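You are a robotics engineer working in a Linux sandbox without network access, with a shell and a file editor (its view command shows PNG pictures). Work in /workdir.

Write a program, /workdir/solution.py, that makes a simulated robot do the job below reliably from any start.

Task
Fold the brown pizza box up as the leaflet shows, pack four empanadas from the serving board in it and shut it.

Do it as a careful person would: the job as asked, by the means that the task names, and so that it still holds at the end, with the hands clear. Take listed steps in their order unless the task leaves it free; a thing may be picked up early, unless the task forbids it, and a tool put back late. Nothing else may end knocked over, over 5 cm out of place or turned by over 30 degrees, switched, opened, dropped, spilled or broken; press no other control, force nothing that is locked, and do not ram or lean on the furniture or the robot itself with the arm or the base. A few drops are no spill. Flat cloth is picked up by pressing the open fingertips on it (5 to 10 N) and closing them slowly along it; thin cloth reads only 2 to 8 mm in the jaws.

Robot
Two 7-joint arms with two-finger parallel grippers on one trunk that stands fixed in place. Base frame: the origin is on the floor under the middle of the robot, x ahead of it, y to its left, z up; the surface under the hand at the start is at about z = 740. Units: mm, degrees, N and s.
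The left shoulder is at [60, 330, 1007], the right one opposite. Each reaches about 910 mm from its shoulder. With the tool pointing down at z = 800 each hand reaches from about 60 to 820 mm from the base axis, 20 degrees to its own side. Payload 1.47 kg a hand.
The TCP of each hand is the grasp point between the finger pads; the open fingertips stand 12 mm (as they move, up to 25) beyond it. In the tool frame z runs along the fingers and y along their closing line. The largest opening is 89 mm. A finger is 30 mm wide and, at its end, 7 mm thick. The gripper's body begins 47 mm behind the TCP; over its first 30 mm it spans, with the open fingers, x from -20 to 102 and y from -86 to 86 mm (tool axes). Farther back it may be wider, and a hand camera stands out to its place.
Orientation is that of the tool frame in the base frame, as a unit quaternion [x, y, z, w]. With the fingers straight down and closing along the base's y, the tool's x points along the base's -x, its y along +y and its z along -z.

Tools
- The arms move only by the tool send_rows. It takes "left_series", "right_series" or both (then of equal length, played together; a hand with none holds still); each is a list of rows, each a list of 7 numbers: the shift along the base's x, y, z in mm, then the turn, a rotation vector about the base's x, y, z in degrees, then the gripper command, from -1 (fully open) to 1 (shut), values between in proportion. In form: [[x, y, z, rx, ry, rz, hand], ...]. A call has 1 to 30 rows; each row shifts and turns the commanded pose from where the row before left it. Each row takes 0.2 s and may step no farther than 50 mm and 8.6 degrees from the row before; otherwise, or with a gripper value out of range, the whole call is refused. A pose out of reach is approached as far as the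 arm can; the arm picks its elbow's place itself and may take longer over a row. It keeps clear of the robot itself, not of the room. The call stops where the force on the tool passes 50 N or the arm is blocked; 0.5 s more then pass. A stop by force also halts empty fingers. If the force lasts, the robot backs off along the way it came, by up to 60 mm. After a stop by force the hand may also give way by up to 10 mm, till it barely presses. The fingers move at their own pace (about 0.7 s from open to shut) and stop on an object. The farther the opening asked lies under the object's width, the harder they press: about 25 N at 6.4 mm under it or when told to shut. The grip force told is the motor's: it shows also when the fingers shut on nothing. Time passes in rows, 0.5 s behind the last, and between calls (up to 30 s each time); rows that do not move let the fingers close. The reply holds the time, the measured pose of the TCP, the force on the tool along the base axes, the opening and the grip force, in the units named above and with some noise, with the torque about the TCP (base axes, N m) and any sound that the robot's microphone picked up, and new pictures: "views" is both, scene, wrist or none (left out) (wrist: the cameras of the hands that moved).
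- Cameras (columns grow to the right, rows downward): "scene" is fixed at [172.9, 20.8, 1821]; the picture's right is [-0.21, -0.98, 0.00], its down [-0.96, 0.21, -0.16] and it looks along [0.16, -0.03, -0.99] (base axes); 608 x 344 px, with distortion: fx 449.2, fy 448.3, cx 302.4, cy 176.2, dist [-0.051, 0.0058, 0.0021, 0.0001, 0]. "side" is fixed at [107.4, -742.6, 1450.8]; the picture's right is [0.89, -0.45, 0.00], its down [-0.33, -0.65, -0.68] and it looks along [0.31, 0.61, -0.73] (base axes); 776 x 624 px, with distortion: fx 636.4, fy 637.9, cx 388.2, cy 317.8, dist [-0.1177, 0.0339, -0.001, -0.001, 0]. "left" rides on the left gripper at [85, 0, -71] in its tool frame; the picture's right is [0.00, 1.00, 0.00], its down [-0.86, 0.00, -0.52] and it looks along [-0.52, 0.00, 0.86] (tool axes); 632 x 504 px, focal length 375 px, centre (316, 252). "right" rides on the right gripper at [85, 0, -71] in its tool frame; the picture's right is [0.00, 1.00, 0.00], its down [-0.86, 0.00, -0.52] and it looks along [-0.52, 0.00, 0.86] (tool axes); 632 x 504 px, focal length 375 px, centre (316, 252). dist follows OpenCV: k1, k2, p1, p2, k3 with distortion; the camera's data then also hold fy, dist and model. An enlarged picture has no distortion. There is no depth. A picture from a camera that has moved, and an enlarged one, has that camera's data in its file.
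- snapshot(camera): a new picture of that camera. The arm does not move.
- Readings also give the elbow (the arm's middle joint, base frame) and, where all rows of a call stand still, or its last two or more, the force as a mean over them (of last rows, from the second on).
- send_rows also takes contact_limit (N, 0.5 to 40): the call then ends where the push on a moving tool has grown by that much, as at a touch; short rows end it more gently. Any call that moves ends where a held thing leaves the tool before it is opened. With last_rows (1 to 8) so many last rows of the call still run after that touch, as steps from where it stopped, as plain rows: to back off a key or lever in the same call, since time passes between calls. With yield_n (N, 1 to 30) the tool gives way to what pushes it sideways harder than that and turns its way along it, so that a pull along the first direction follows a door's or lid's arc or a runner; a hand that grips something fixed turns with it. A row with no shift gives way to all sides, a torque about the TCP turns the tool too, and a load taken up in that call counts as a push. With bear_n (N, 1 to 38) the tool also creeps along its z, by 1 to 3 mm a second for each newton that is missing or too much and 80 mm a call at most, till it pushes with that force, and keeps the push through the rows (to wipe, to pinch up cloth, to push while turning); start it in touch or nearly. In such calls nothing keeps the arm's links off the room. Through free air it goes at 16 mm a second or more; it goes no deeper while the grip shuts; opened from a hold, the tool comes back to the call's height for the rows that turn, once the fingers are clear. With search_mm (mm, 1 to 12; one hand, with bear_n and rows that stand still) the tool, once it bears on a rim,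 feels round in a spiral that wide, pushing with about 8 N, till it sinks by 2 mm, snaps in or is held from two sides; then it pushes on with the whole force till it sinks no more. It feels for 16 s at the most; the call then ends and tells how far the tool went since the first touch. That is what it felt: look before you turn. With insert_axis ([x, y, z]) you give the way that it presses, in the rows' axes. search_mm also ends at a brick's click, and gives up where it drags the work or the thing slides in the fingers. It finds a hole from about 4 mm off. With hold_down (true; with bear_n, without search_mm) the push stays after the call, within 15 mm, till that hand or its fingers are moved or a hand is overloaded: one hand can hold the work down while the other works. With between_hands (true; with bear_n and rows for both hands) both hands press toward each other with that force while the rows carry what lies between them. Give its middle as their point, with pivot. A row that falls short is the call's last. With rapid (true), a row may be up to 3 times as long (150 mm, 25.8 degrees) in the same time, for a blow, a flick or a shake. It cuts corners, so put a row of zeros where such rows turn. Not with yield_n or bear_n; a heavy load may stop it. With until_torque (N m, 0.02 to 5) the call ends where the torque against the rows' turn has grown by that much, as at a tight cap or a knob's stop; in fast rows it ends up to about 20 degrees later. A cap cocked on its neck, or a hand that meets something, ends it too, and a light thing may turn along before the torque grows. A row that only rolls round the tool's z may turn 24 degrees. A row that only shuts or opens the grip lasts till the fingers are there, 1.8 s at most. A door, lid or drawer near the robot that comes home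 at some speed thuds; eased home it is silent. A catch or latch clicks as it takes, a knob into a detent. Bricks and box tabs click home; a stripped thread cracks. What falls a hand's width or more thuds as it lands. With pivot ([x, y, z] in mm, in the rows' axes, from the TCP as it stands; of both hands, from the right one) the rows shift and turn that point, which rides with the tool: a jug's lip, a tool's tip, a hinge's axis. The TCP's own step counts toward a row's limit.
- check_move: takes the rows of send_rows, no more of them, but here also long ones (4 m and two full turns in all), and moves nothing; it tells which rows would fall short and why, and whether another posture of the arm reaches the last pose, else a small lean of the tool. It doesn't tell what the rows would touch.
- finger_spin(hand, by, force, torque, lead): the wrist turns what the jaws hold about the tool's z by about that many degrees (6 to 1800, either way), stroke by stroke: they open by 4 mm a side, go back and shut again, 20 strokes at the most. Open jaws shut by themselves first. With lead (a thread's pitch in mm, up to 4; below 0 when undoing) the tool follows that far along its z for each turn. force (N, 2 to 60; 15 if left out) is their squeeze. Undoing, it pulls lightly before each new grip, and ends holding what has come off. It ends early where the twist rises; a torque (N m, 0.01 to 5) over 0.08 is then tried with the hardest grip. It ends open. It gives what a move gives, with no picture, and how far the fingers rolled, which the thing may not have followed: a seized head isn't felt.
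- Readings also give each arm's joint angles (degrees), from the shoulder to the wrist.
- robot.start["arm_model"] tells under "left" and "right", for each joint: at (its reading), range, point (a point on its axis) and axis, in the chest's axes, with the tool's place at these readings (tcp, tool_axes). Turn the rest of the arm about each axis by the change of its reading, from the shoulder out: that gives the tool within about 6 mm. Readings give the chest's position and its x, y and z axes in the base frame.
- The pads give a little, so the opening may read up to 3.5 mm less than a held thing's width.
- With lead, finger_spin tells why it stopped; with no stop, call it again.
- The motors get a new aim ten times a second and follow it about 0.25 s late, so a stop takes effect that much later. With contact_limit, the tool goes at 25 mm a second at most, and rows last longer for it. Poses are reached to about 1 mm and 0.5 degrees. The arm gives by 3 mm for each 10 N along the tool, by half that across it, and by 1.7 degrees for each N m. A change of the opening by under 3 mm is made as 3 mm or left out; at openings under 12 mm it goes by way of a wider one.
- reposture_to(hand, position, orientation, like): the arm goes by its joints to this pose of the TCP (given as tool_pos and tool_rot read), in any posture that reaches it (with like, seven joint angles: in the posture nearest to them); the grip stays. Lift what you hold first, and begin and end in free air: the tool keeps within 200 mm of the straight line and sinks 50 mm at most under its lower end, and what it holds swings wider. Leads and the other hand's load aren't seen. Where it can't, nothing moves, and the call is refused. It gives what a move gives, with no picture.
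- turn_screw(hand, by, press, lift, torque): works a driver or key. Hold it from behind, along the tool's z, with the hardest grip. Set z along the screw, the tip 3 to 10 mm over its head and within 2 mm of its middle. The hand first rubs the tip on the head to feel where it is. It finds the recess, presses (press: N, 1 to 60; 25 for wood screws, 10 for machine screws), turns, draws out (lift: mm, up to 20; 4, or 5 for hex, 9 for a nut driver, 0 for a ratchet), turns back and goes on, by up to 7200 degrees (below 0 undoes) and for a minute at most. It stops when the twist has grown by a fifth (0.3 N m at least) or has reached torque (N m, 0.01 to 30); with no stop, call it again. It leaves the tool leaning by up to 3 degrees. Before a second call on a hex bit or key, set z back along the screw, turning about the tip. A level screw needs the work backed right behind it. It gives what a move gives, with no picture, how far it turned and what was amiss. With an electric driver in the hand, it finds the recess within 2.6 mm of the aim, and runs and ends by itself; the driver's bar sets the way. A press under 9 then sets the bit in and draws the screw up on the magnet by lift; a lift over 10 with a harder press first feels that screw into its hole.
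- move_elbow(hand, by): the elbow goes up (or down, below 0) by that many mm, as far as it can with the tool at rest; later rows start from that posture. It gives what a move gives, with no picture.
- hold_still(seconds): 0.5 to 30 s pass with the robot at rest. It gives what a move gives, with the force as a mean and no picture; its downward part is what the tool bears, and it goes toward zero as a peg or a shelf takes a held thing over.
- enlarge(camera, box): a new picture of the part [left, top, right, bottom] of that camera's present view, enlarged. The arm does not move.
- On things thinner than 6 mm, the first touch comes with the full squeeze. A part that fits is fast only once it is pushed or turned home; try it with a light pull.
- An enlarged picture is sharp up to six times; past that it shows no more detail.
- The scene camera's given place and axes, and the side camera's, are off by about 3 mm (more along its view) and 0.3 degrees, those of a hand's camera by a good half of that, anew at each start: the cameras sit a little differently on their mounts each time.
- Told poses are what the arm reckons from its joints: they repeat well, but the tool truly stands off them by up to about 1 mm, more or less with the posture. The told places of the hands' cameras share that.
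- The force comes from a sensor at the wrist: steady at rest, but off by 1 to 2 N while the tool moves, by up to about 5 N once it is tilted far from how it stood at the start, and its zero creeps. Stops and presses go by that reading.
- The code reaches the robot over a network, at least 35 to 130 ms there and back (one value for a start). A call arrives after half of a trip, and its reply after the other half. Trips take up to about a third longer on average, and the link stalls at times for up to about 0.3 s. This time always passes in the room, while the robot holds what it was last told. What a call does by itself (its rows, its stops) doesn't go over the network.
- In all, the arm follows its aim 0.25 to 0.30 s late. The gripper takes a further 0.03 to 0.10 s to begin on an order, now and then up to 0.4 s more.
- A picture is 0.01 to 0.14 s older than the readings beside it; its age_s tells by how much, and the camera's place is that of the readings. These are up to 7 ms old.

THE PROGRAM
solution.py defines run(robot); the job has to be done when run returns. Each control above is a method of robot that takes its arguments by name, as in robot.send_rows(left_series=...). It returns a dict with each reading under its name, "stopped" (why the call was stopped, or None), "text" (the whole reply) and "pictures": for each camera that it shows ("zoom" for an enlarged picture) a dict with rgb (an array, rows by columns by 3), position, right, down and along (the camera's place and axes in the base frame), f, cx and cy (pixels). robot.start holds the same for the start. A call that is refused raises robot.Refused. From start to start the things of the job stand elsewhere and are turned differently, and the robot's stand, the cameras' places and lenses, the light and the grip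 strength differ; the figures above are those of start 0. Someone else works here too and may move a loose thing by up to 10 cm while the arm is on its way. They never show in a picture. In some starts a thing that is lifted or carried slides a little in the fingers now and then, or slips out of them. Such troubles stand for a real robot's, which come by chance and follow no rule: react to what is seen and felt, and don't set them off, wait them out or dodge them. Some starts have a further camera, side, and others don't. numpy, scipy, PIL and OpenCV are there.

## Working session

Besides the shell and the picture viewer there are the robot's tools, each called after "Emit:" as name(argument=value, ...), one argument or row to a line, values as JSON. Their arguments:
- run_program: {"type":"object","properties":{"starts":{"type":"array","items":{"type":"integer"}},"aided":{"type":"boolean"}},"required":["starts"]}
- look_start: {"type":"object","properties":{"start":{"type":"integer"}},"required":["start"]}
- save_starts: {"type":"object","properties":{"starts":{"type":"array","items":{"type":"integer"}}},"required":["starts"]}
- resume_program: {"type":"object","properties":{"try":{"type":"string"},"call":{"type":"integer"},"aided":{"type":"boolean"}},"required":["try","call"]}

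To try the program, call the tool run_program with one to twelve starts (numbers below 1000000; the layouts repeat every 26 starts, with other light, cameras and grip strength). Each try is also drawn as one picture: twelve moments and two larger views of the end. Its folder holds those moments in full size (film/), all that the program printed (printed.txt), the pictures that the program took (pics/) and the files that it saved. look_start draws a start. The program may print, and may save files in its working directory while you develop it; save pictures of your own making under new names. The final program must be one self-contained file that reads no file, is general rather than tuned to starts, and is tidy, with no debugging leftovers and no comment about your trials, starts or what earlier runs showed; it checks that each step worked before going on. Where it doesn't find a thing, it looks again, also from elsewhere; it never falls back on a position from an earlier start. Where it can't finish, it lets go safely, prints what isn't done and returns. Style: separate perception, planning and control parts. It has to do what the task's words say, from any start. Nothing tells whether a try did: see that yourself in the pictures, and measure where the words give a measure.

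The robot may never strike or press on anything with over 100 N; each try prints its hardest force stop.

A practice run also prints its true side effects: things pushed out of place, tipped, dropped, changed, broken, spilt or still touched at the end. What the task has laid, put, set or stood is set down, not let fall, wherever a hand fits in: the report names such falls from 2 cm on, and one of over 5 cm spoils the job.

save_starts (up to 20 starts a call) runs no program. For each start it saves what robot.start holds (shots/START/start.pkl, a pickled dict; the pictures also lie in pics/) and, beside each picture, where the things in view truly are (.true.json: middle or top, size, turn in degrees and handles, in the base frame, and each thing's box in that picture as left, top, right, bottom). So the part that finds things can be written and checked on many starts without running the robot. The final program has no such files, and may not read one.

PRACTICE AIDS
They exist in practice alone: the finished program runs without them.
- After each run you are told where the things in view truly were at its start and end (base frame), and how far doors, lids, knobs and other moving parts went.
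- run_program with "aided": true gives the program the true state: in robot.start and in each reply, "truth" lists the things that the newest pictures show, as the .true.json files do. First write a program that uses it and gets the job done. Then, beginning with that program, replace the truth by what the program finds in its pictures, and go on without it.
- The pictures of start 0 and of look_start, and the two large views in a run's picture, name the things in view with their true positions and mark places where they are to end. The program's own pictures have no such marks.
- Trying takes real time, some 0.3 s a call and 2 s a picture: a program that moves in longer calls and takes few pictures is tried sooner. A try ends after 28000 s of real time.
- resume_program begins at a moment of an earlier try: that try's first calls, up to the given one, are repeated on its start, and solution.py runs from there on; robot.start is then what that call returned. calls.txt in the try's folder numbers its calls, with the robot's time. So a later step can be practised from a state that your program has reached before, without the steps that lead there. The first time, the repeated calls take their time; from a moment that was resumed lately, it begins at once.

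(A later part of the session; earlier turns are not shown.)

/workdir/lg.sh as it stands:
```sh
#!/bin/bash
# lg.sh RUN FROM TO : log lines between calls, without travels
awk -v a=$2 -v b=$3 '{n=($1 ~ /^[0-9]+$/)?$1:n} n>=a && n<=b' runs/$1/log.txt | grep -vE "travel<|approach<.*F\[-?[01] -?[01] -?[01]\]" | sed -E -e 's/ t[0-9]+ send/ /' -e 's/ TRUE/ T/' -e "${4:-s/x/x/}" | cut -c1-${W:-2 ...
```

```bash
cd /workdir; cat src/p3_ctrl.py; sed -n 305,375p src/p4_job.py
```

```text
# ----------------------------------------------------------------------------------------------
# Control
# ----------------------------------------------------------------------------------------------

class Rig:
    """Moves the hands through base-frame poses and keeps track of what they were last told.

    offsets holds by how much each arm's own reckoning of its place is off.
    """

    ROWS_PER_CALL = 30
    GIVE, SIDEWAYS_GIVE = 0.5, 0.17

    def __init__(self, robot):
        self.robot, self.reply = robot, robot.start
        self.arms = {hand: Arm(robot.start, hand) for hand in HANDS}
        self.offsets = {hand: np.zeros(3) for hand in HANDS}
        self.told = {hand: self.measured(hand) for hand in HANDS}
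        self.zero = {hand: np.zeros(3) for hand in HANDS}
        self.holding = {}
        self.clicks = 0

    def measured(self, hand):
        return Pose(np.array(self.reply[hand + "_tool_pos"], float) - self.offsets[hand],
                    Rotation.from_quat(self.reply[hand + "_tool_rot"]).as_matrix(), self.opening(hand))

    def opening(self, hand):
        return float(self.reply[hand + "_opening"])

    def grip_force(self, hand):
        return float(self.reply[hand + "_gripper_force"])

    def force(self, hand):
        return np.array(self.reply[hand + "_ft_force"], float) - self.zero[hand]

    def tare(self, hand):
        self.zero[hand] = np.array(self.reply[hand + "_ft_force"], float)

    def tip_height(self, hand):
        pose = self.measured(hand)
        return pose.position[2] + pose.rotation[2, 2] * tip_length(pose.opening) - TABLE_Z

    def sync(self, hand):
        self.told[hand] = self.measured(hand).opened(self.told[hand].opening)

    @staticmethod
    def interpolate(start, way, step):
        """One pose for each row that it takes to follow the way."""
        poses = []
        for goal in way:
            shift, turn = goal.position - start.position, to_rotvec(goal.rotation @ start.rotation.T)
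            count = max(goal.rows, math.ceil(np.linalg.norm(shift) / step), math.ceil(np.linalg.norm(turn) / 8))
            poses += [Pose(start.position + share * shift, from_rotvec(share * turn) @ start.rotation,
                           start.opening + share * (goal.opening - start.opening))
                      for share in np.arange(1, count + 1) / count]
            start = goal
        return poses

    @staticmethod
    def row(start, goal):
        return [*map(float, goal.position - start.position), *map(float, to_rotvec(goal.rotation @ start.rotation.T)),
                float(np.clip(1 - 2 * goal.opening / OPEN, -1, 1))]

    @staticmethod
    def cut_short(why):
        return (OutOfReach if "out of reach" in why or "other arm" in why else Failed)("a move was cut short: " + why)

    def move(self, step=40, **ways):
        """Lead hands (left=, right=) through lists of poses; further arguments go to send_rows.

        Returns True if a contact_limit ended the move. Raises Failed if anything else stops it.
        """
        plans = {hand: self.interpolate(self.told[hand], ways.pop(hand), step) for hand in HANDS if hand in ways}
        while any(plans.values()):
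            count = min(self.ROWS_PER_CALL, max(map(len, plans.values())))
            batch = {hand: (plan + [(plan or [self.told[hand]])[-1]] * count)[:count] for hand, plan in plans.items()}
            self.reply = self.robot.send_rows(**ways, **{
                hand + "_series": list(map(self.row, [self.told[hand]] + poses, poses))
                for hand, poses in batch.items()})
            self.clicks += sum(heard.count("click") for heard in re.findall("heard:.*", self.reply["text"]))
            stop = self.reply["stopped"] or ("out of reach" if "out of reach" in self.reply["text"] else None)
            if not stop:
                self.told.update({hand: poses[-1] for hand, poses in batch.items()})
                plans = {hand: plan[count:] for hand, plan in plans.items()}
                continue
            row = re.search(r"row (\d+)", stop)
            done = min(int(row.group(1)), count) if row else count
            for hand, poses in batch.items():
                self.told[hand] = self.measured(hand).opened(poses[done - 1].opening)
            if "contact_limit" in ways and "as much as was asked" in stop:
                return True
            if "held thing left" not in stop:
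                raise self.cut_short(stop)
            plans = {hand: self.interpolate(self.told[hand], plan[done:] or batch[hand][-1:], 1.2 * step)
                     for hand, plan in plans.items()}
        return False

    def grip(self, hand, opening):
        """Set the jaws in a single row, with the hand at rest."""
        self.told[hand] = self.told[hand].opened(opening)
        self.reply = self.robot.send_rows(**{hand + "_series": [self.row(self.told[hand], self.told[hand])]})
        if self.reply["stopped"]:
            self.sync(hand)

    def reposture(self, hand, pose):
        """Go to pose by the joints, which also brings the elbow back up. False if the robot finds no way."""
        joints = self.arms[hand].inverse(pose)
        if joints is None:
            raise OutOfReach(f"the {hand} hand can't reach {np.round(pose.position)}")
        try:
            self.reply = self.robot.reposture_to(
                hand=hand, position=(pose.position + self.offsets[hand]).tolist(), like=joints.tolist(),
                orientation=Rotation.from_matrix(pose.rotation).as_quat().tolist())
        except self.robot.Refused:
            return False
        self.sync(hand)
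        if self.reply["stopped"]:
            raise self.cut_short(self.reply["stopped"])
        return True

    def travel(self, hand, pose):
        """Go through free air; where the other arm is in the way, by a detour on the hand's own side."""
        if abs(pose.opening - self.told[hand].opening) > 1:
            self.move(**{hand: [self.told[hand].opened(pose.opening).slow(1)]})
        if not self.reposture(hand, pose):
            detour = np.array([0, math.copysign(120, self.arms[hand].shoulder[1]), 40])
            if not self.reposture(hand, pose.moved(detour)):
                self.move(**{hand: [self.told[hand].moved(detour)]})
                if not self.reposture(hand, pose.moved(detour)):
                    raise OutOfReach(f"the {hand} arm finds no way to {np.round(pose.position)}")
            self.move(**{hand: [pose]})
        self.tare(hand)

    def above(self, hand, pose, height):
        """A pose that is higher and, where the arm is stretched, as much nearer as keeps it in reach."""
        way = (self.arms[hand].shoulder - pose.position) * [1, 1, 0]
        nearer = height ** 2 / 1000 if np.linalg.norm(way) > 560 else 0
        return pose.moved(height * W + nearer * unit(way))

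    def pressed(self, hand, pose, force):
        """What to command so that a hand, which gives under load, presses straight down at pose."""
        inward = unit((self.arms[hand].shoulder - pose.position) * [1, 1, 0])
        return pose.moved(force * (self.SIDEWAYS_GIVE * inward - self.GIVE * W))

    def hold(self, hand, pose, force, pull):
        """Press down at pose, from just above it, and keep pressing while the other hand works.

        pull is a sideways force with which the hand leans against the other hand's coming push.
        """
        self.holding[hand] = pose
        self.move(**{hand: [pose.moved(-W).slow(4), self.pressed(hand, pose, 0.6 * force).slow(3)]})
        if self.force(hand)[2] < 0.6 * force:
            self.move(**{hand: [self.pressed(hand, pose, force).slow(2)]})
        shift = 0.8 * self.GIVE * (self.force(hand) + pull) * [1, 1, 0]
        braced = self.told[hand].moved(shift)
        self.move(**{hand: [braced.slow(3), braced.slow(4)]}, bear_n=float(force), hold_down=True)
        if self.force(hand)[2] < 0.6 * force:
            raise Failed(f"the {hand} hand finds nothing to press on")

    def release(self, hand):
        pose = self.holding.pop(hand, None)
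        if pose:
            self.move(**{hand: [pose.moved(2 * W).slow(3), pose.moved(65 * W), self.above(hand, pose, 130)]})
            self.sync(hand)


        """Raise the front wall, roll the inner wall over the ears and press its tabs into their slots."""
        self.hold("right", FRONT_HOLDER, against=V)
        if self.rolled() < 30:
            self.crease_wall_top()
        self.travel("left", front_jaws(70, 170))
        self.look("left", ["front wall", "wall top"])
        if self.rolled() < 30:
            raise Failed("the front wall's top hasn't creased")
        if self.rolled() < 80:
            self.roll_inner_wall()
        elif self.rolled() < 150:
            self.catch_inner_wall()
        else:
            self.move(left=[front_jaws(-33, 90, 15), front_jaws(-33, 31, 15)], step=10)
        self.expect({"front wall": 45, "wall top": 50, "inner wall": 35})
        self.move(left=[front_jaws(-26, 22, 3), front_jaws(-16, 16, 2)], step=4)
        if self.rig.opening("left") > 33:
            raise Failed("the inner wall won't go down")
        for u in (0, 45, -70, 0):
            self.lock_front(u)
            if self.rig.clicks >= 2:
                self.locked = tuple(self.LOCKED_FRONT)
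                self.move(left=[front_jaws(-4, 150)])
                return
            self.move(left=[front_jaws(-30, 70, 8), front_jaws(-30, 22, 6)], step=10)
        raise Failed("the tabs don't click into their slots")

    def rolled(self):
        return self.box["wall top"] + self.box["inner wall"]

    def crease_wall_top(self):
        """Stand the front panels up, then press the front wall down again while the inner wall stays upright."""
        if self.box["front wall"] < 20:
            self.lift_edge("left", front_pusher, -V, "front wall", 100, push=15, top=52)
            self.expect({"front wall": 33})
            self.move(left=[front_pusher(35, 80), front_pusher(15, 82)], step=9)
            self.move(left=[front_pusher(50, 78), front_pusher(95, 70), front_pusher(105, 130)], step=9)
        self.travel("left", front_jaws(60, 150, 110))
        self.look("left", ["front wall"])
        start = self.box["front wall"]
        if start < 20:
            raise Failed("the front wall fell back")

        def behind(out, w):
            return front_jaws(out - 50, w, out)

        self.move(left=[behind(112 * cos(start) + 3, 125), behind(112 * cos(start) + 3, 100 * sin(start) - 9),
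                        *(behind(100 * cos(a) + 1.5, 100 * sin(a) - 11) for a in np.arange(start + 2, 84, 5)),
                        behind(11, 88)])
        self.move(left=[behind(11, 40), top_folder(84, 0, 19).slow(5)], step=12)
        self.expect({"front wall": 24, "wall top": 48})
        self.move(left=[top_folder(84 - 78 * s, 20 * s ** 2, 19 - 3 * s, min(4, 12 * s))
                        for s in np.linspace(0.05, 1, 24)])
        self.move(left=[top_folder(6 + 24 * s, 20 - 20 * s, 16 + 29 * s) for s in np.linspace(0.12, 1, 8)]
                  + [top_folder(30, 0, 45).moved(100 * W)], step=25)

    def roll_inner_wall(self):
        """Push the front wall upright and the inner wall over the ears, then fold it down with a fingertip."""
        wall, top = self.box["front wall"], self.rolled()
        start = top_roller(wall, top).moved(-12 * V)
        self.move(left=[start.moved(60 * W), start])
        self.expect({"front wall": 38, "wall top": 52, "inner wall": 3})
        self.move(left=[top_roller(wall + (89 - wall) * s, top + (85 - top) * s ** 2) for s in np.linspace(0, 1, 26)])
        self.move(left=[front_jaws(-33, 55, outer) for outer in np.linspace(-33, 24, 13)])
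        self.move(left=[front_jaws(-33, 41, 24)], step=3)
        if self.force("left")[1] < -4:
            raise Failed("the inner wall has slipped from under the finger")
        self.move(left=[front_jaws(-33, 36, 19).slow(2), front_jaws(-32, 32, 5).slow(4)])

    def catch_inner_wall(self):
        """With both creases soft already: push the front wall up with one finger, the other over the inner wall."""
```

```bash
cd /workdir; cat src/p2_plan.py; cat src/p0_head.py | sed -n 1,195p
```

```text
# ----------------------------------------------------------------------------------------------
# Planning
# ----------------------------------------------------------------------------------------------

OPEN = 88.9
FINGER_HALF = 15.0


class Pose(NamedTuple):
    """A hand's TCP, orientation and opening, and the least number of rows to get there."""
    position: np.ndarray
    rotation: np.ndarray
    opening: float = 0.0
    rows: int = 1

    def slow(self, rows):
        return self._replace(rows=rows)

    def opened(self, opening):
        return self._replace(opening=opening)

    def moved(self, shift):
        return self._replace(position=self.position + shift, rows=1)

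    def on(self, box):
        """This box-frame pose in the base frame."""
        return self._replace(position=box.to_base(self.position), rotation=box.axes @ self.rotation)


def tip_length(opening):
    """How far the fingertips stand beyond the TCP; the fingers swing on 55 mm links."""
    return math.sqrt(55 ** 2 - (opening / 2 - 9) ** 2) - 29.9


def tool_axes(x, z):
    return np.array([x, np.cross(z, x), z]).T


def tool_down(azimuth, lean=0.0):
    """Fingers down with the camera toward azimuth, and the hand leaning that way by lean."""
    return turned(heading(azimuth + 90), lean) @ tool_axes(heading(azimuth), -W)


def tips_at(point, rotation, opening=0.0, lead=0.0):
    """Pose with the fingertips at point; with lead, their edge that faces away from the camera."""
    return Pose(np.asarray(point, float) - rotation @ [-lead, 0, tip_length(opening)], rotation, opening)


def presser(u, v, azimuth, lean=0.0, opening=OPEN, w=CARD):
    """Pose in which the fingertips just touch the card."""
    return tips_at((u, v, w + 14 * abs(sin(lean))), tool_down(azimuth, lean), opening)


def side_holder(side):
    return presser(-side * 68, -20, 180 if side == NEAR else 0)


BACK_EAR_HOLDER = presser(0, -60, 270, 12)
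FRONT_HOLDER = presser(0, 68, 90, 15)
LID_HOLDER = presser(0, -22, 270, 12)


def side_pusher(side, out, w):
    """Shut fingers with their narrow side out mm outside a side wall's crease; over the base, clear of the holder."""
    v = np.interp(out, (-44, 0), (48, 10))
    return tips_at((side * (SIDE_U + out), v, w), tool_down(0 if side == NEAR else 180, -2), lead=FINGER_HALF)


def ear_pusher(side, end, angle, radius=46, w=8):
    azimuth = 90 if end == BACK else 30 if side == NEAR else 150
    point = side * (SIDE_U - radius * sin(angle)), end * (EAR_V + radius * cos(angle)), w
    return tips_at(point, tool_down(azimuth))


def front_pusher(out, w):
    return tips_at((0, -WALL_V - out, w), tool_down(270, -2), lead=FINGER_HALF)


def front_jaws(inner, w, outer=None):
    """Jaws across the front wall, with their pads at these distances outside its crease."""
    outer = inner if outer is None else outer
    return tips_at((15, -WALL_V - (inner + outer) / 2, w), tool_down(180), outer - inner)


def top_crease(wall):
    """How far out and up the crease along the top of the front wall lies."""
    return 48 * cos(wall), CARD / 2 + 48 * sin(wall)


def top_folder(wall, lean, opening, push=0.0):
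    """Jaws astride the front panels: one fingertip inside the front wall, the other pad behind the inner wall."""
    tip = -WALL_V * V + CARD / 2 * W + 38 * slope(180 - wall) + (CARD / 2 - push) * slope(90 - wall)
    return tips_at(tip + 15 * U + opening / 2 * slope(180 - lean), tool_axes(-U, -slope(90 - lean)), opening)


def top_catcher(wall, lean, opening=42.0):
    """Jaws leaning away from the box, with the lower fingertip on the front wall's outer face."""
    tip = -WALL_V * V + CARD / 2 * W + 38 * slope(180 - wall) - CARD / 2 * slope(90 - wall)
    return tips_at(tip + 15 * U + opening / 2 * slope(lean), tool_axes(-U, -slope(90 + lean)), opening)


def top_roller(wall, top):
    """Shut fingers that touch the inner wall's outer face near its end."""
    out, w = top_crease(wall)
    angle = wall + top
    over = max(0.0, -cos(angle))
    radius = 38 + 3 * over ** 2
    out += max(radius * cos(angle), 52 * cos(angle)) + 8.5 - 1.5 * over
    return front_jaws(out, w + radius * sin(angle) + 1.5 * over)


def lid_pusher(out, w):
    return tips_at((0, LID_V + out, w), tool_down(90, -2), lead=FINGER_HALF)


def slope(angle):
    return np.array([0, cos(angle), sin(angle)])


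def lid_frame(wall, lid):
    """The lid's crease, the direction along the lid, and the direction out of its inner face."""
    crease = WALL_V * V + CARD / 2 * W + (LID_V - WALL_V) * slope(wall)
    return crease, slope(wall + lid), slope(wall + lid + 90)


def flap_crease(wall, lid):
    crease, along, _ = lid_frame(wall, lid)
    return crease + (FLAP_V - LID_V) * along


def flap_jaws(wall, lid, flap, depth, opening=0.0, elevation=None):
    """Jaws reaching depth mm over the end of the lid's flap, in line with it unless told otherwise."""
    way = slope(wall + lid + flap)
    rotation = tool_axes(-U, -way if elevation is None else -slope(elevation))
    return tips_at(flap_crease(wall, lid) + (FLAP_LENGTH - depth) * way, rotation, opening)


def wing_jaws(wall, lid, side, angle, along_lid, opening=0.0):
    """Jaws on a wing that is folded by angle, coming along the lid and leaning out to clear the flap."""
    crease, along, inward = lid_frame(wall, lid)
    way = side * cos(angle) * U + sin(angle) * inward
    rotation = tool_axes(sin(14) * along - cos(14) * way, -cos(14) * along - sin(14) * way)
    return tips_at(crease + side * WING_U * U + along_lid * along + 30 * way, rotation, opening)


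def wing_squeezer(wall, lid, side, out, along_lid=112, rear=-9, front=26):
    """Jaws astride the lid's edge, out mm outside a wing's crease, with their pads behind and before it."""
    crease, along, inward = lid_frame(wall, lid)
    rotation = tool_axes(cos(14) * side * U - sin(14) * along, -cos(14) * along - sin(14) * side * U)
    point = crease + side * (WING_U + out) * U + along_lid * along + (rear + front) / 2 * inward
    return tips_at(point, rotation, front - rear)


SLOTS = ((-54, -23), (54, -23), (-54, 39), (54, 39))


def lid_closer(wall, lid, radius, sink=0.0, lean=15):
    """A fingertip behind the lid: at the flap's crease while the lid is low, then radius mm up the lid."""
    crease, along, inward = lid_frame(wall, lid)
    if wall + lid < 75:
        point = flap_crease(wall, lid) - CARD / 2 * inward - 25 * slope(75)
    else:
        point = crease + radius * along + (sink - CARD / 2) * inward
    return tips_at(point + 25 * U, tool_down(90, lean), lead=FINGER_HALF)


def flap_guide(v, w):
    return tips_at((-25, v, w), tool_down(270, 12), lead=FINGER_HALF)


def lookout(hand, x):
    """Base-frame pose from which a hand's camera overlooks its half of the table."""
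    if hand == "left":
        return Pose(np.array([x, 170, 1185.0]), tool_down(90, -18), OPEN)
    return Pose(np.array([x, -330, 1185.0]), tool_down(270, -15), OPEN)


CALIBRATION_POSES = {
    "right": [tips_at((u, v, w), tool_down(azimuth), OPEN)
              for u, v, w, azimuth in ((0, 255, 170, 90), (-105, 110, 200, 180), (0, -110, 170, 270))],
    "left": [tips_at((u, v, w), tool_down(azimuth), OPEN)
             for u, v, w, azimuth in ((0, -120, 170, 270), (-95, -80, 200, 180), (0, -50, 190, 90))],
}


def side_station(side):
    return [("left", side_holder(side)), ("left", side_holder(side).moved(70 * W)),
            *(("right", side_pusher(side, *p)) for p in ((57, 0), (55, 130), (0, 36), (-60, 11)))]


def ear_station(hand, end):
    sweep = (-78, 58), (-78, 58, 110), (0,), (140,)
    return [(hand, ear_pusher(side, end, *p)) for side in (NEAR, FAR) for p in sweep]


def lid_station():
    wall, lid = 32, 17
    poses = [flap_jaws(0, 14, 0, -40, 30, 35), flap_jaws(92, 10, -14, 22), flap_jaws(20, 2, 104, 24)]
    for side in (NEAR, FAR):
        poses += [wing_jaws(wall, lid, side, 0, 180, 40), wing_jaws(wall, lid, side, 132, 121),
                  wing_squeezer(wall, lid, side, 48, 180), wing_squeezer(wall, lid, side, 48)]
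    return [("left", LID_HOLDER), *(("right", pose) for pose in poses)]


STATIONS = {
    "far side": side_station(FAR),
    "near side": side_station(NEAR),
    "back ears": [("left", BACK_EAR_HOLDER), *ear_station("right", BACK)],
    "front": [("right", FRONT_HOLDER), *ear_station("left", FRONT), ("left", front_pusher(107, 0))],
    "lid": [("right", lid_pusher(200, 0)), *lid_station()],
    "packing": [("left", tips_at((u, v, w), tool_down(180), 54)) for u, v in SLOTS for w in (7, 100)],
    "closing": [("right", lid_closer(26, 17, 0)), ("right", lid_closer(91, 76, 70)), ("left", flap_guide(-150, 130))],
}


def hand_points(pose):
    """Points that outline the fingers, the gripper's body, the camera and the wrist."""
    finger, body = pose.opening / 2 + 7, 62 + 0.27 * pose.opening
    points = [(x, s * y, z) for s in (-1, 1) for x, y, z in (
        (-FINGER_HALF, finger, tip_length(pose.opening)), (FINGER_HALF, finger, tip_length(pose.opening)),
        (0, body, -50), (104, 25, -55), (-65, 20, -100), (0, 55, -247))]
    return pose.position + np.array(points) @ pose.rotation.T


class Arm:
    """An arm's kinematics, from the model that the robot gives."""

    def __init__(self, start, hand):
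        model, chest = start["arm_model"][hand], np.array(start["chest axes"]).T
        self.at = np.array(model["at"], float)
        self.low, self.high = np.array(model["range"], float).T
        self.points = np.array(model["point"]) @ chest.T + start["chest position"]
        self.axes = np.array([unit(chest @ axis) for axis in model["axis"]])
        self.tcp = chest @ model["tcp"] + start["chest position"]
        self.tool = chest @ np.array(model["tool_axes"]).T
        self.shoulder = self.points[1]

    def forward(self, joints):
        """The TCP, the tool's axes and the Jacobian at these joint angles."""
        rot, shift, points, axes = np.eye(3), np.zeros(3), [], []
        for point, axis, angle in zip(self.points, self.axes, joints - self.at):
            points.append(rot @ point + shift)
            axes.append(rot @ axis)
            turn = turned(axis, angle)
            rot, shift = rot @ turn, shift + rot @ (point - turn @ point)
        tcp = rot @ self.tcp + shift
        return tcp, rot @ self.tool, np.vstack([np.cross(axes, tcp - points).T, np.transpose(axes)])

    def inverse(self, pose):
        """Joint angles with the elbow straight up that reach a pose, or None."""
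        way = pose.position - 200 * pose.rotation[:, 2] - self.shoulder
        joints = np.array([math.degrees(math.atan2(way[1], way[0])) * self.axes[0, 2], 17, 0, 109, 0, 52, 0])
        camera = self.forward(joints)[1].T @ pose.rotation[:, 0]
        joints[6] = math.degrees(math.atan2(camera[1], camera[0])) * np.sign(self.axes[6] @ self.tool[:, 2])
        free, weight = [0, 1, 3, 4, 5, 6], np.array([1 / 300] * 3 + [1] * 3)
        for _ in range(60):
            tcp, rotation, jacobian = self.forward(joints)
            error = weight * np.r_[pose.position - tcp, np.radians(to_rotvec(pose.rotation @ rotation.T))]
            if np.abs(error).max() < 2e-3:
                joints[6] = wrap(joints[6])
                return joints
            jacobian = weight[:, None] * jacobian[:, free]
            step = np.degrees(jacobian.T @ np.linalg.solve(jacobian @ jacobian.T + 1e-3 * np.eye(6), error))
            joints[free] += step * min(1, 28 / np.abs(step).max())
        return None

    def reach_margin(self, tcp, tool_z):
        """How far the wrist is inside the shell that it can reach, for arrays of poses."""
        way = tcp - 247 * tool_z - self.shoulder
        length = np.linalg.norm(way, axis=-1)
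        across = np.sqrt(np.maximum(0, 1 - ((way * tool_z).sum(-1) / length) ** 2))
        stretch = length - 76 * across
        return np.minimum(622 - stretch, stretch - 150)

    def twist_margin(self, tcp, tool_x):
        """By how many degrees the last joint stays off its ends, which it meets as the camera faces the shoulder."""
        way = self.shoulder - tcp
        angle = np.arctan2(way[..., 1], way[..., 0]) - np.arctan2(tool_x[..., 1], tool_x[..., 0])
        return np.abs(wrap(np.degrees(angle))) - (180 - self.high[6])


class Placer:
    """Chooses where the box should lie, so that both hands reach it and touch nothing else."""

    YAW, YAW_RANGE, ENOUGH = 188, 16, 12
    MOUNTING_PLATE_X, OTHER_ARM_GAP = 160, 232

    def __init__(self, arms, room):
        self.arms, self.room = arms, room

    @staticmethod
    def spread_out(places, points, shift=1):
        """Box-frame points (or, without shift, directions) at each of the places (x, y, yaw)."""
        c, s = (f(np.radians(places[:, 2:])) for f in (np.cos, np.sin))
        u, v, w = np.atleast_2d(points).T
        return np.stack([shift * places[:, :1] + c * u - s * v, shift * places[:, 1:2] + s * u + c * v,
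                         shift * TABLE_Z + w + 0 * c], -1)

    def robot_clearance(self, points):
        return np.minimum.reduce([np.linalg.norm(points[..., :2] - arm.shoulder[:2], axis=-1) - 85
                                  for arm in self.arms.values()])

    def other_arm_clearance(self, places, poses):
        tcps = self.spread_out(places, [pose.position for _, pose in poses])
        shoulders = np.array([self.arms[HANDS[1 - HANDS.index(hand)]].shoulder for hand, _ in poses])
        return np.linalg.norm((tcps - shoulders)[..., :2], axis=-1).min(1) - self.OTHER_ARM_GAP

    def plate_clearance(self, points):
        return np.maximum(points[..., 0] - self.MOUNTING_PLATE_X, points[..., 2] - TABLE_Z)

    def reach(self, places, poses):
        return np.minimum.reduce([self.arms[hand].reach_margin(
            self.spread_out(places, pose.position), self.spread_out(places, pose.rotation[:, 2], 0))[:, 0]
            for hand, pose in poses])

    def twist(self, places, poses):
        return np.minimum.reduce([self.arms[hand].twist_margin(
            self.spread_out(places, pose.position), self.spread_out(places, pose.rotation[:, 0], 0))[:, 0]
            for hand, pose in poses if pose.rotation[2, 2] < -0.9])

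    def margin(self, places, poses):
        """The least room, in mm, that these hand poses leave with the box at each place."""
        points = self.spread_out(places, np.concatenate([hand_points(pose) for _, pose in poses]))
        corners = self.spread_out(places, [(u, v, 0) for u in (-SIDE_U, SIDE_U) for v in (-WALL_V, WALL_V)])
        return np.minimum.reduce([
            self.reach(places, poses), self.room.clearance(points).min(1) - 12,
            self.robot_clearance(points).min(1) - 30, 2 * (self.plate_clearance(points).min(1) - 10),
            self.room.read(self.room.inset, corners).min(1), 4 * (self.twist(places, poses) - 2),
            self.other_arm_clearance(places, poses), 3 * (self.YAW_RANGE - np.abs(wrap(places[:, 2] - self.YAW)))])

    def box_clearance(self, places, box):
        points = self.spread_out(places, box.to_local(box.place(RIM_PANEL, RIM)[::6]))
        return np.minimum(self.room.clearance(points), self.robot_clearance(points)).min(1)

    def choose(self, box, station, movers, slack):
        """A better place for the work at this station, or None if the box leaves slack mm of room where it is."""
        here = np.array([[box["x"], box["y"], self.YAW + wrap(box["yaw"] - self.YAW)]])
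        now = self.margin(here, STATIONS[station])[0]
        if now >= slack:
            return None
        places = np.mgrid[290:620:10, -330:40:10, 172:205:4].reshape(3, -1).T.astype(float)
        places = places[self.reach(places, movers) > -5]
        margin = self.margin(places, STATIONS[station])
        places, margin = places[margin > now + 5], margin[margin > now + 5]
        score = np.minimum(margin, self.ENOUGH + slack) - 0.01 * np.linalg.norm((places - here) * [1, 1, 3], axis=1)
        names = list(STATIONS)
        for rank, later in enumerate(names[names.index(station) + 1:]):
            score += 0.25 * 0.6 ** rank * np.clip(self.margin(places, STATIONS[later]), -30, self.ENOUGH)
        tight = self.box_clearance(here, box)[0]
        for share in np.linspace(1, 0.125, 8):
            free = self.box_clearance(here + share * (places - here), box) >= min(12, tight - 2 + 14 * share)
            places, score = places[free], score[free]
        if not len(places):
            return None
        return box.changed(dict(zip(("x", "y", "yaw"), places[np.argmax(score)])))


def outward(arm, point):
    """Azimuth from an arm's shoulder to a point; a camera turned that way has the wrist mid-range."""
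    return math.degrees(math.atan2(point[1] - arm.shoulder[1], point[0] - arm.shoulder[0]))


def astride(foot, height, azimuth, opening):
    """Jaws across an empanada, such that the fingertips are height mm above its foot when they hold it."""
    return tips_at(foot + height * W, tool_down(azimuth), 46).opened(opening)


def grasp_azimuth(arm, room, empanada):
    """Which way the camera should face to take an empanada across its width."""
    middle = outward(arm, empanada.foot)

    def merit(azimuth):
        points = hand_points(tips_at(empanada.foot, tool_down(azimuth), 62))
        twist = abs(azimuth - middle)
        return min(room.leaflet_clearance(points).min(), 20) - 0.02 * twist - 3 * max(0, twist - 150)

    return max((middle + wrap(empanada.yaw + flip - middle) for flip in (0, 180)), key=merit)


"""Fold a pizza box from its flat blank, pack four empanadas in it and shut it.

The program has four parts: a model of the box, perception (colour classes, a silhouette fit
of the jointed box, the table's free room, empanadas), planning (arm kinematics, where the box
should lie for each fold) and control (the hands, then the steps of the job).

Box frame: u runs across the box toward the robot, v from the front wall toward the lid and
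w up from the table. Lengths are in mm, angles in degrees and forces in N.
"""
import math
import re
from functools import partial
from typing import NamedTuple

import cv2
import numpy as np
from scipy.optimize import least_squares
from scipy.spatial.transform import Rotation

TABLE_Z = 740.0
HANDS = ("left", "right")
U, V, W = np.eye(3)


class Failed(Exception):
    """A step could not be done."""


class OutOfReach(Failed):
    """An arm could not get to where it was sent."""


def cos(angle):
    return math.cos(math.radians(angle))


def sin(angle):
    return math.sin(math.radians(angle))


def wrap(angle):
    return (angle + 180) % 360 - 180


def unit(vector):
    return np.asarray(vector, float) / np.linalg.norm(vector)


def heading(azimuth):
    return np.array([cos(azimuth), sin(azimuth), 0.0])


def apart(a, b):
    """Distance between two points, seen from above."""
    return math.hypot(a[0] - b[0], a[1] - b[1])


def turned(axis, angle):
    """Rotation matrix for a turn about a unit axis."""
    x, y, z = axis
    cross = np.array([[0, -z, y], [z, 0, -x], [-y, x, 0]])
    return np.eye(3) + sin(angle) * cross + (1 - cos(angle)) * cross @ cross


def from_rotvec(vector):
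    return Rotation.from_rotvec(np.radians(vector)).as_matrix()


def to_rotvec(matrix):
    return np.degrees(Rotation.from_matrix(matrix).as_rotvec())


# ----------------------------------------------------------------------------------------------
# The box
# ----------------------------------------------------------------------------------------------

CARD = 3.0
SIDE_U, EAR_V, WALL_V, LID_V, WING_U, FLAP_V = 121.5, 78.2, 81.5, 129.7, 116.6, 282.8
SIDE_HEIGHT, FLAP_LENGTH = 48.5, 40.0
NEAR, FAR = 1, -1
FRONT, BACK = -1, 1


def side_name(side):
    return "near side" if side == NEAR else "far side"


def ear_name(side, end):
    return ("near" if side == NEAR else "far") + (" front ear" if end == FRONT else " back ear")


def wing_name(side):
    return "near wing" if side == NEAR else "far wing"


def blank_panels():
    """Each panel of the flat blank: name -> (parent, point on its crease, way it sticks out, outline)."""
    def mirrored(*half):
        return [*half, *[(-u, v) for u, v in reversed(half)]]

    panels = {
        "base": (None, 0 * U, V, mirrored((123, -WALL_V), (123, WALL_V))),
        "front wall": ("base", -WALL_V * V, -V, mirrored((123.5, -129.5), (123.5, -WALL_V))),
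        "wall top": ("front wall", -129.5 * V, -V, mirrored((119.5, -136.6), (119.5, -129.5))),
        "inner wall": ("wall top", -136.6 * V, -V, mirrored((117, -181.5), (119.5, -136.6))),
        "back wall": ("base", WALL_V * V, V, mirrored((123, WALL_V), (123, LID_V))),
        "lid": ("back wall", LID_V * V, V, mirrored((118.5, LID_V), (118.5, FLAP_V))),
        "flap": ("lid", FLAP_V * V, V, mirrored((113, FLAP_V), (101.5, 323))),
    }
    for s in (NEAR, FAR):
        def across(*points):
            return [(s * u, v) for u, v in points]

        panels[side_name(s)] = ("base", s * SIDE_U * U, s * U,
                                across((SIDE_U, -77), (170, -77), (170, 77), (SIDE_U, 77)))
        for end, tip in ((FRONT, 136.5), (BACK, 132.5)):
            outline = across((125, end * 77), (125, end * tip), (158.5, end * tip),
                             (168.5, end * (tip - 20)), (168.5, end * 77))
            panels[ear_name(s, end)] = (side_name(s), end * EAR_V * V, end * V, outline)
        panels[wing_name(s)] = ("lid", s * WING_U * U, s * U, across(
            (WING_U, 135.5), (128, 138), (140, 150), (150, 164), (157.5, 180), (157.5, 261), (WING_U, 276)))
    return panels


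PANELS = blank_panels()


def panel_points(spacing=None):
    """Corners of all panels, or points spaced along their edges: panel index, point, edge direction."""
    found = []
    for index, (_, _, _, outline) in enumerate(PANELS.values()):
        corners = np.array([(u, v, CARD / 2) for u, v in outline])
        for a, b in zip(corners, np.roll(corners, -1, 0)):
            count = max(1, int(np.linalg.norm(b - a) / spacing)) if spacing else 1
            for share in (np.arange(count) + 0.5) / count if spacing else [0]:
                found.append((index, a + share * (b - a), unit(b - a)))
    return tuple(np.array(column) for column in zip(*found))


CORNER_PANEL, CORNERS, _ = panel_points()
RIM_PANEL, RIM, RIM_WAY = panel_points(5.0)
RIM[(RIM[:, 1] < -181) & (np.abs(np.abs(RIM[:, 0]) - 67.5) < 17)] -= 3 * V  # the inner wall's two tabs


class Box:
    """Where the box lies (x, y, yaw) and how far each crease is folded, all under their names."""

    def __init__(self, values):
        self.values = {**dict.fromkeys(PANELS, 0.0), **values}
        self.origin = np.array([self["x"], self["y"], TABLE_Z])
        self.axes = turned(W, self["yaw"])

    def __getitem__(self, name):
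        return self.values[name]

    def changed(self, values):
        return Box({**self.values, **values})

    def to_base(self, local):
        return self.origin + np.asarray(local, float) @ self.axes.T

    def to_local(self, point):
        return (np.asarray(point, float) - self.origin) @ self.axes

    def holds(self, point):
        u, v, _ = self.to_local(point)
        return abs(u) < SIDE_U and abs(v) < WALL_V

    def wall_distance(self, points):
        """How far points are, seen from above, from the side walls and the double front wall."""
        u, v, _ = np.moveaxis(self.to_local(points), -1, 0)
        outside = np.hypot(np.maximum(np.abs(u) - SIDE_U, 0), np.maximum(np.abs(v) - WALL_V, 0))
        return np.maximum(outside, np.minimum(SIDE_U - np.abs(u), v + WALL_V - 8))

    def panel_poses(self):
        """Rotations and shifts that take each panel from the flat blank to the base frame."""
        poses = {None: (self.axes, self.origin)}
        for name, (parent, crease, out, _) in PANELS.items():
            rot, shift = poses[parent]
            if self[name]:
                fold, pivot = turned((out[1], -out[0], 0), self[name]), crease + W * CARD / 2
                rot, shift = rot @ fold, shift + rot @ (pivot - fold @ pivot)
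            poses[name] = rot, shift
        return tuple(np.array([poses[name][k] for name in PANELS]) for k in (0, 1))

    def place(self, panel, flat):
        """Base-frame places of points of the flat blank, given the index of each one's panel."""
        rots, shifts = self.panel_poses()
        return np.einsum("nij,...nj->...ni", rots[panel], flat) + shifts[panel]

    def faces(self, panel, flat):
        """As place, for the card's two faces."""
        return self.place(panel, np.array([flat - W * CARD / 2, flat + W * CARD / 2]))
```

```bash
cd /workdir; ls runs | tail -12; cat runs/053_start61/calls.txt | sed -n 236,275p; cat runs/053_start61/printed.txt; cat dev.py; cat build.py
```

```text
052_start83
052_start85
052_start88
052_start91
053_start129
053_start30
053_start37
053_start46
053_start50
053_start55
053_start61
053_start69
236 441.1 s reposture_to
237 441.1 s snapshot
238 445.4 s send_rows
239 446.8 s send_rows
240 449.4 s send_rows
241 454.6 s send_rows
242 457.1 s send_rows
243 460.3 s send_rows
244 461.4 s send_rows
245 464.8 s reposture_to
246 464.8 s snapshot
247 466.2 s send_rows
248 467.9 s reposture_to
249 470.1 s send_rows
250 470.1 s snapshot
251 471.8 s send_rows
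252 473.9 s send_rows
253 478.1 s send_rows
254 480.3 s send_rows
255 484.0 s send_rows
256 487.8 s send_rows
257 487.8 s snapshot
258 489.3 s send_rows
259 492.4 s send_rows
260 494.3 s send_rows
261 495.6 s send_rows
262 499.9 s send_rows
263 502.8 s send_rows
264 504.7 s send_rows
265 507.0 s reposture_to
266 508.1 s send_rows
267 511.2 s reposture_to
268 511.3 s snapshot
269 511.4 s snapshot
270 513.5 s send_rows
271 515.3 s reposture_to
272 515.3 s snapshot
273 516.7 s send_rows
274 520.1 s send_rows
275 524.8 s send_rows
Trouble with folding the lid's far wing: a move was cut short: stopped in row 19 (left hand): the force on the tool passed its limit at 89 N (the readings are from after the stop); the commanded pose is now the measured one
The box is packed and shut.


# ================= DEV WRAPPER =================
import sys, time, pickle, zlib, base64, traceback, builtins
STATE = None; STOP_AFTER = None; HOOK = None
np.set_printoptions(suppress=True, linewidth=250)
def log(*a):
    with open('log.txt', 'a') as f: f.write(' '.join(map(str, a)) + '\n')
def print(*a):
    log('PRINT', *a); builtins.print(*a)
TN = {'near side': 'right side', 'far side': 'left side', 'near front ear': 'right front ear', 'far front ear': 'left front ear',
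      'near back ear': 'right back ear', 'far back ear': 'left back ear', 'near wing': 'right lid wing', 'far wing': 'left lid wing', 'flap': 'lid flap'}
SH = {'near side': 'ns', 'far side': 'fs', 'near front ear': 'nfe', 'far front ear': 'ffe', 'near back ear': 'nbe', 'far back ear': 'fbe', 'near wing': 'nw', 'far wing': 'fw',
      'flap': 'flap', 'front wall': 'front', 'wall top': 'top', 'inner wall': 'inner', 'back wall': 'bw', 'lid': 'lid'}
def r1(v, n=0): return '[' + ' '.join('%.*f' % (n, x) for x in v) + ']'
class Proxy:
    def __init__(s, robot, n=0):
        s.r = robot; s.n = n; s.start = robot.start; s.Refused = robot.Refused; s.truth = {}; s.last = []; s.job = None; s.note(robot.start); s.t0 = time.time()
    def note(s, rep):
        s.fresh = {}
        for t in rep.get('truth') or []:
            if t['name'] == 'empanada': s.fresh.setdefault('emp', []).append(t)
            else: s.fresh[t['name'].replace('brown pizza box', '').strip() or 'box'] = t
        s.truth.update(s.fresh)
    def angles(s):
        return ' '.join('%s=%.0f' % (SH[k], s.fresh[TN.get(k, k)]['now']) for k in SH if k not in s.job.locked and TN.get(k, k) in s.fresh and abs(s.fresh[TN.get(k, k)].get('now') or 0) > 1.5)
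    def __getattr__(s, name):
        def call(**k):
            where = '<'.join('%s' % f.name for f in reversed(traceback.extract_stack()[:-1]) if f.name not in ('move', 'call', 'run', 'carry_out', '<module>', '<listcomp>') and 'solution' in f.filename)
            where = '<'.join(dict.fromkeys(where.split('<')))[:26]
            try: rep = getattr(s.r, name)(**k)
            except s.Refused as e:
                log('REFUSED', name, where, e); raise
            s.n += 1; s.note(rep)
            if name in ('snapshot', 'enlarge'): return rep
            hands = [h for h in HANDS if h + '_series' in k or k.get('hand') == h] or ['left']
            out = '%d t%.0f %s %s' % (s.n, rep['clock'], name[:4] + ('*%d' % len(k[hands[0] + '_series']) if name == 'send_rows' else ''), where)
            box = s.job.box
            for h in HANDS:
                if h in hands or h in s.job.rig.holding and abs(rep[h + '_ft_force'][2] - 30) > 5:
                    p = np.array(rep[h + '_tool_pos']) - s.job.rig.offsets[h]; R = Rotation.from_quat(rep[h + '_tool_rot']).as_matrix(); F = np.array(rep[h + '_ft_force'])
                    tip = p + R[:, 2] * tip_length(rep[h + '_opening'])
                    if box: tip, F = box.to_local(tip), F @ box.axes
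                    out += ' |%s %s F%s o%.1f' % (h[0], r1(tip), r1(F), rep[h + '_opening']) + (' g%.1f' % rep[h + '_gripper_force'] if 1 < rep[h + '_gripper_force'] and rep[h + '_opening'] > 14 else '') + (' z%.2f' % F[2] if name == 'hold_still' else '')
                    q = np.array(rep[h + '_joint angles']); a = s.job.rig.arms[h]; m = np.minimum(q - a.low, a.high - q)
                    if m.min() < 4: out += ' q%d!' % (m.argmin() + 1)
            heard = re.findall('heard:.*', rep['text'])
            extra = rep['stopped'] or ('OUT OF REACH ' + rep['text'][:200] if 'out of reach' in rep['text'] else '')
            odd = [l for l in rep['text'].split('\n') if l.strip() and not re.match(r'(left|right)_|clock|chest|heard|truth|stopped|.*joints allow a turn', l)]
            if odd and not extra and name == 'send_rows' and 'bear_n' not in k: out += ' TEXT ' + ' / '.join(odd)[:160]
            now = s.angles().split(); new = [a for a in now if a not in s.last]; s.last = now
            log(out, *new, *heard, ('STOP ' + extra[:150]) if extra else '')
            return rep
        return call
HOLDERS = {'FRONT_HOLDER': FRONT_HOLDER, 'BACK_EAR_HOLDER': BACK_EAR_HOLDER, 'LID_HOLDER': LID_HOLDER}
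class DevJob(Job):
    states = {}; fits = []
    def report(s, tag):
        P = s.rig.robot; b = s.box
        if b is None: return
        n = P.n
        if P.truth and (b['back wall'] + b['lid'] > 5 or 3 < b['front wall'] < 85): P.snapshot(camera='side' if 'side' in P.start.get('pictures', {}) or STATE else 'scene')
        out = '  %d %s box(%.1f %.1f %.1f) ' % (n, tag, b['x'], b['y'], b['yaw']) + ' '.join('%s=%.0f' % (SH[k], b[k]) for k in SH if abs(b[k]) > 1.5 and k not in s.locked)
        t = P.fresh.get('box')
        if t and abs(P.truth.get('lid', {}).get('now') or 0) < 45:
            out += ' TRUE(%.1f %.1f %.1f)' % (*t['centre'][:2], t['yaw'] % 360)
        log(out, '|| ' + P.angles() if P.fresh else '')
        s.fits.append((n, tag, dict(b.values), dict(s.eyes.mounts), dict(s.rig.offsets))); pickle.dump(s.fits, open('fits.pkl', 'wb'))
    def survey(s, *a, **k):
        try: return Job.survey(s, *a, **k)
        finally: s.report('survey'); s.save()
    def look(s, *a, **k):
        try: return Job.look(s, *a, **k)
        finally: s.report('look')
    def calibrate(s):
        Job.calibrate(s); s.report('calib'); log('  mounts', {k: r1(v, 2) for k, v in s.eyes.mounts.items()}, r1(s.rig.offsets['left'], 2)); s.save()
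    def slide(s, movers, goal):
        log('  SLIDE to', goal['x'], goal['y'], goal['yaw']); Job.slide(s, movers, goal)
    def save(s):
        if s.box is None or s.room is None: return
        st = dict(offsets=s.rig.offsets, box=s.box.values, mounts=s.eyes.mounts, lights=s.eyes.lights, locked=s.locked, room=s.room.__dict__, step=getattr(s, 'now', None), n=s.rig.robot.n,
                  told={h: tuple(p) for h, p in s.rig.told.items()}, holding={h: tuple(p) for h, p in s.rig.holding.items()}, holder=next((k for k, v in HOLDERS.items() if v is s.holder), None))
        s.states[st['n']] = base64.b64encode(zlib.compress(pickle.dumps(st))).decode(); pickle.dump(s.states, open('states.pkl', 'wb'))
    def load(s, st):
        s.rig.offsets.update(st['offsets']); s.box = Box(st['box']); s.eyes.mounts = st['mounts']; s.eyes.lights = st.get('lights') or {k: (v, 80.) for k, v in st['tints'].items()}; s.locked = st['locked']; s.room = Room.__new__(Room); s.room.__dict__ = st['room']
        s.rig.told = {h: Pose(*p) for h, p in st['told'].items()}; s.rig.holding = {h: Pose(*p) for h, p in st['holding'].items()}; s.holder = HOLDERS.get(st['holder'])
        s.rig.robot.n = st['n']; s.skip = st['step']
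    def steps(s):
        steps = Job.steps(s); names = [t.name for t in steps]
        if STOP_AFTER: steps = steps[:1 + [STOP_AFTER in n for n in names].index(True)]
        if getattr(s, 'skip', None):
            steps = steps[names.index(s.skip.replace('four empanadas', 'empanada 1')):]
            if not s.rig.holding: s.survey()
            if steps[0].done(): steps = steps[1:]
        return steps
    def carry_out(s, step):
        s.now = step.name; log('STEP', step.name, 'call', s.rig.robot.n, 'wall %.0f' % (time.time() - s.rig.robot.t0))
        return Job.carry_out(s, step)
def run(robot):
    P = Proxy(robot); job = P.job = DevJob(P)
    if STATE: job.load(pickle.loads(zlib.decompress(base64.b64decode(STATE))))
    try: HOOK(job) if HOOK else job.run()
    except Exception:
        print(traceback.format_exc()[-900:])
"""build.py final | dev [stop=NAME] [resume=RUN:CALL] [hook=file]"""
import sys,glob,pickle
src=''.join(open(f).read() for f in sorted(glob.glob('src/p*.py')))
if sys.argv[1]!='final':
    o=dict(a.split('=',1) for a in sys.argv[2:]); src+=open('dev.py').read()
    if 'stop' in o: src+='\nSTOP_AFTER=%r\n'%o['stop']
    if 'resume' in o:
        r,c=o['resume'].split(':'); d=glob.glob('runs/%s*'%r)[0]; S=pickle.load(open(d+'/states.pkl','rb'))
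        if int(c) not in S: print('have',sorted(S)); sys.exit(1)
        src+='\nSTATE=%r\n'%S[int(c)]; print(d)
    if 'hook' in o: src+=open(o['hook']).read()
open('solution.py','w').write(src); compile(src,'solution.py','exec')
```

```bash
cd /workdir; ls runs/053_start61/pics | grep png | sed -n 60,110p | tr '\n' ' '; ls runs/053_start61/film; cat mont.py; ./lg.sh 051_start63 225 275 | cut -c1-230
```

```text
324_right.png 326_left.png 335_right.png 343_right.png 351_right.png 355_right.png 363_right.png 367_left.png 368_right.png 370_left.png 372_left.png 378_right.png 386_left.png 387_right.png 389_left.png 391_left.png 397_right.png 405_left.png 406_right.png 408_left.png 410_left.png 415_right.png 424_left.png 425_right.png 427_left.png 429_left.png 434_right.png 443_left.png 444_right.png 449_right.png 467_left.png 468_right.png 00_0s.png
01_22s.png
02_60s.png
03_89s.png
04_137s.png
05_183s.png
06_255s.png
07_318s.png
08_449s.png
09_558s.png
10_730s.png
11_776s.png
import sys,cv2,numpy as np
def mont(files,cols,w,out,labels=None):
    ims=[]
    for i,f in enumerate(files):
        im=cv2.imread(f) if isinstance(f,str) else f
        if im is None: continue
        h=int(im.shape[0]*w/im.shape[1]); im=cv2.resize(im,(w,h),interpolation=cv2.INTER_AREA)
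        if labels: cv2.putText(im,str(labels[i]),(4,16),0,0.55,(0,255,255),2)
        ims.append(im)
    H=max(i.shape[0] for i in ims)
    rows=(len(ims)+cols-1)//cols
    M=np.zeros((rows*H,cols*w,3),np.uint8)
    for i,im in enumerate(ims):
        M[(i//cols)*H:(i//cols)*H+im.shape[0],(i%cols)*w:(i%cols+1)*w]=im
    cv2.imwrite(out,M)
if __name__=='__main__':
    mont(sys.argv[4:],int(sys.argv[2]),int(sys.argv[3]),sys.argv[1],[f.split('/')[-1][:-4] for f in sys.argv[4:]])
  227 survey box(437.8 -217.7 195.7) nbe=85 fbe=85 
  SLIDE to 390.0 -190.0 188.0
  230 look box(438.5 -218.6 195.7) nbe=84 fbe=85 
233 *21 slide<place |l [43 -120 26] F[-0 -0 2] o9.6 
234 *9 slide<place |l [15 -79 155] F[0 -0 -1] o29.6 
  239 survey box(390.1 -189.5 188.3) nbe=85 fbe=85 
  241 look box(389.6 -189.8 188.3) nbe=85 fbe=85 
244 *7 hold<raise_back_wall |l [0 -22 6] F[0 -1 11] o89.2 
245 *2 hold<raise_back_wall |l [0 -22 6] F[1 0 19] o89.2 
246 *7 hold<raise_back_wall |l [0 -22 6] F[4 -7 29] o89.2 g1.1 
  249 look box(389.3 -188.3 188.4) nbe=85 fbe=85 
250 *4 lift_edge<raise_back_wall |r [1 345 4] F[0 -0 -1] o0.0 
251 *13 lift_edge<raise_back_wall |r [0 337 0] F[-0 5 -0] o0.0 
252 *2 lift_edge<raise_back_wall |r [1 337 0] F[2 8 3] o0.0 
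253 *1 lift_edge<raise_back_wall |r [1 337 0] F[1 9 1] o0.0 
254 *9 lift_edge<raise_back_wall |r [1 299 116] F[2 10 5] o0.0 
255 *12 raise_back_wall |r [-0 345 170] F[0 0 -1] o0.0 
  257 look box(390.4 -188.7 188.4) nbe=85 fbe=85 lid=8 
258 *17 raise_back_wall |r [0 337 29] F[-1 1 2] o30.0 
259 *4 raise_back_wall |r [-0 298 24] F[-1 1 2] o30.0 
260 *10 raise_back_wall |r [1 286 68] F[1 0 2] o3.2 
261 *23 raise_back_wall |r [0 51 217] F[-3 3 -8] o3.2 
262 *10 raise_back_wall |r [0 158 203] F[3 0 1] o2.8 
263 *13 raise_back_wall |r [0 215 278] F[-0 0 0] o40.0 
  266 survey box(390.4 -189.5 188.5) nbe=85 fbe=85 bw=29 lid=20 
STEP folding the lid's far wing call 266 wall 1615
269 *8 fold_wing |r [-147 256 175] F[-1 1 2] o40.0 
  270 look box(390.2 -189.5 188.3) nbe=85 fbe=85 bw=29 lid=20 
271 *5 fold_wing |r [-147 204 116] F[-1 1 2] o40.0 
272 *4 fold_wing |r [-147 203 115] F[-2 1 2] o2.8 
273 *18 fold_wing |r [-97 187 130] F[0 -1 -0] o3.2 
274 *8 fold_wing |r [-127 183 135] F[1 1 2] o2.8 
275 *8 fold_wing |r [-127 235 194] F[-0 0 0] o25.2 
```

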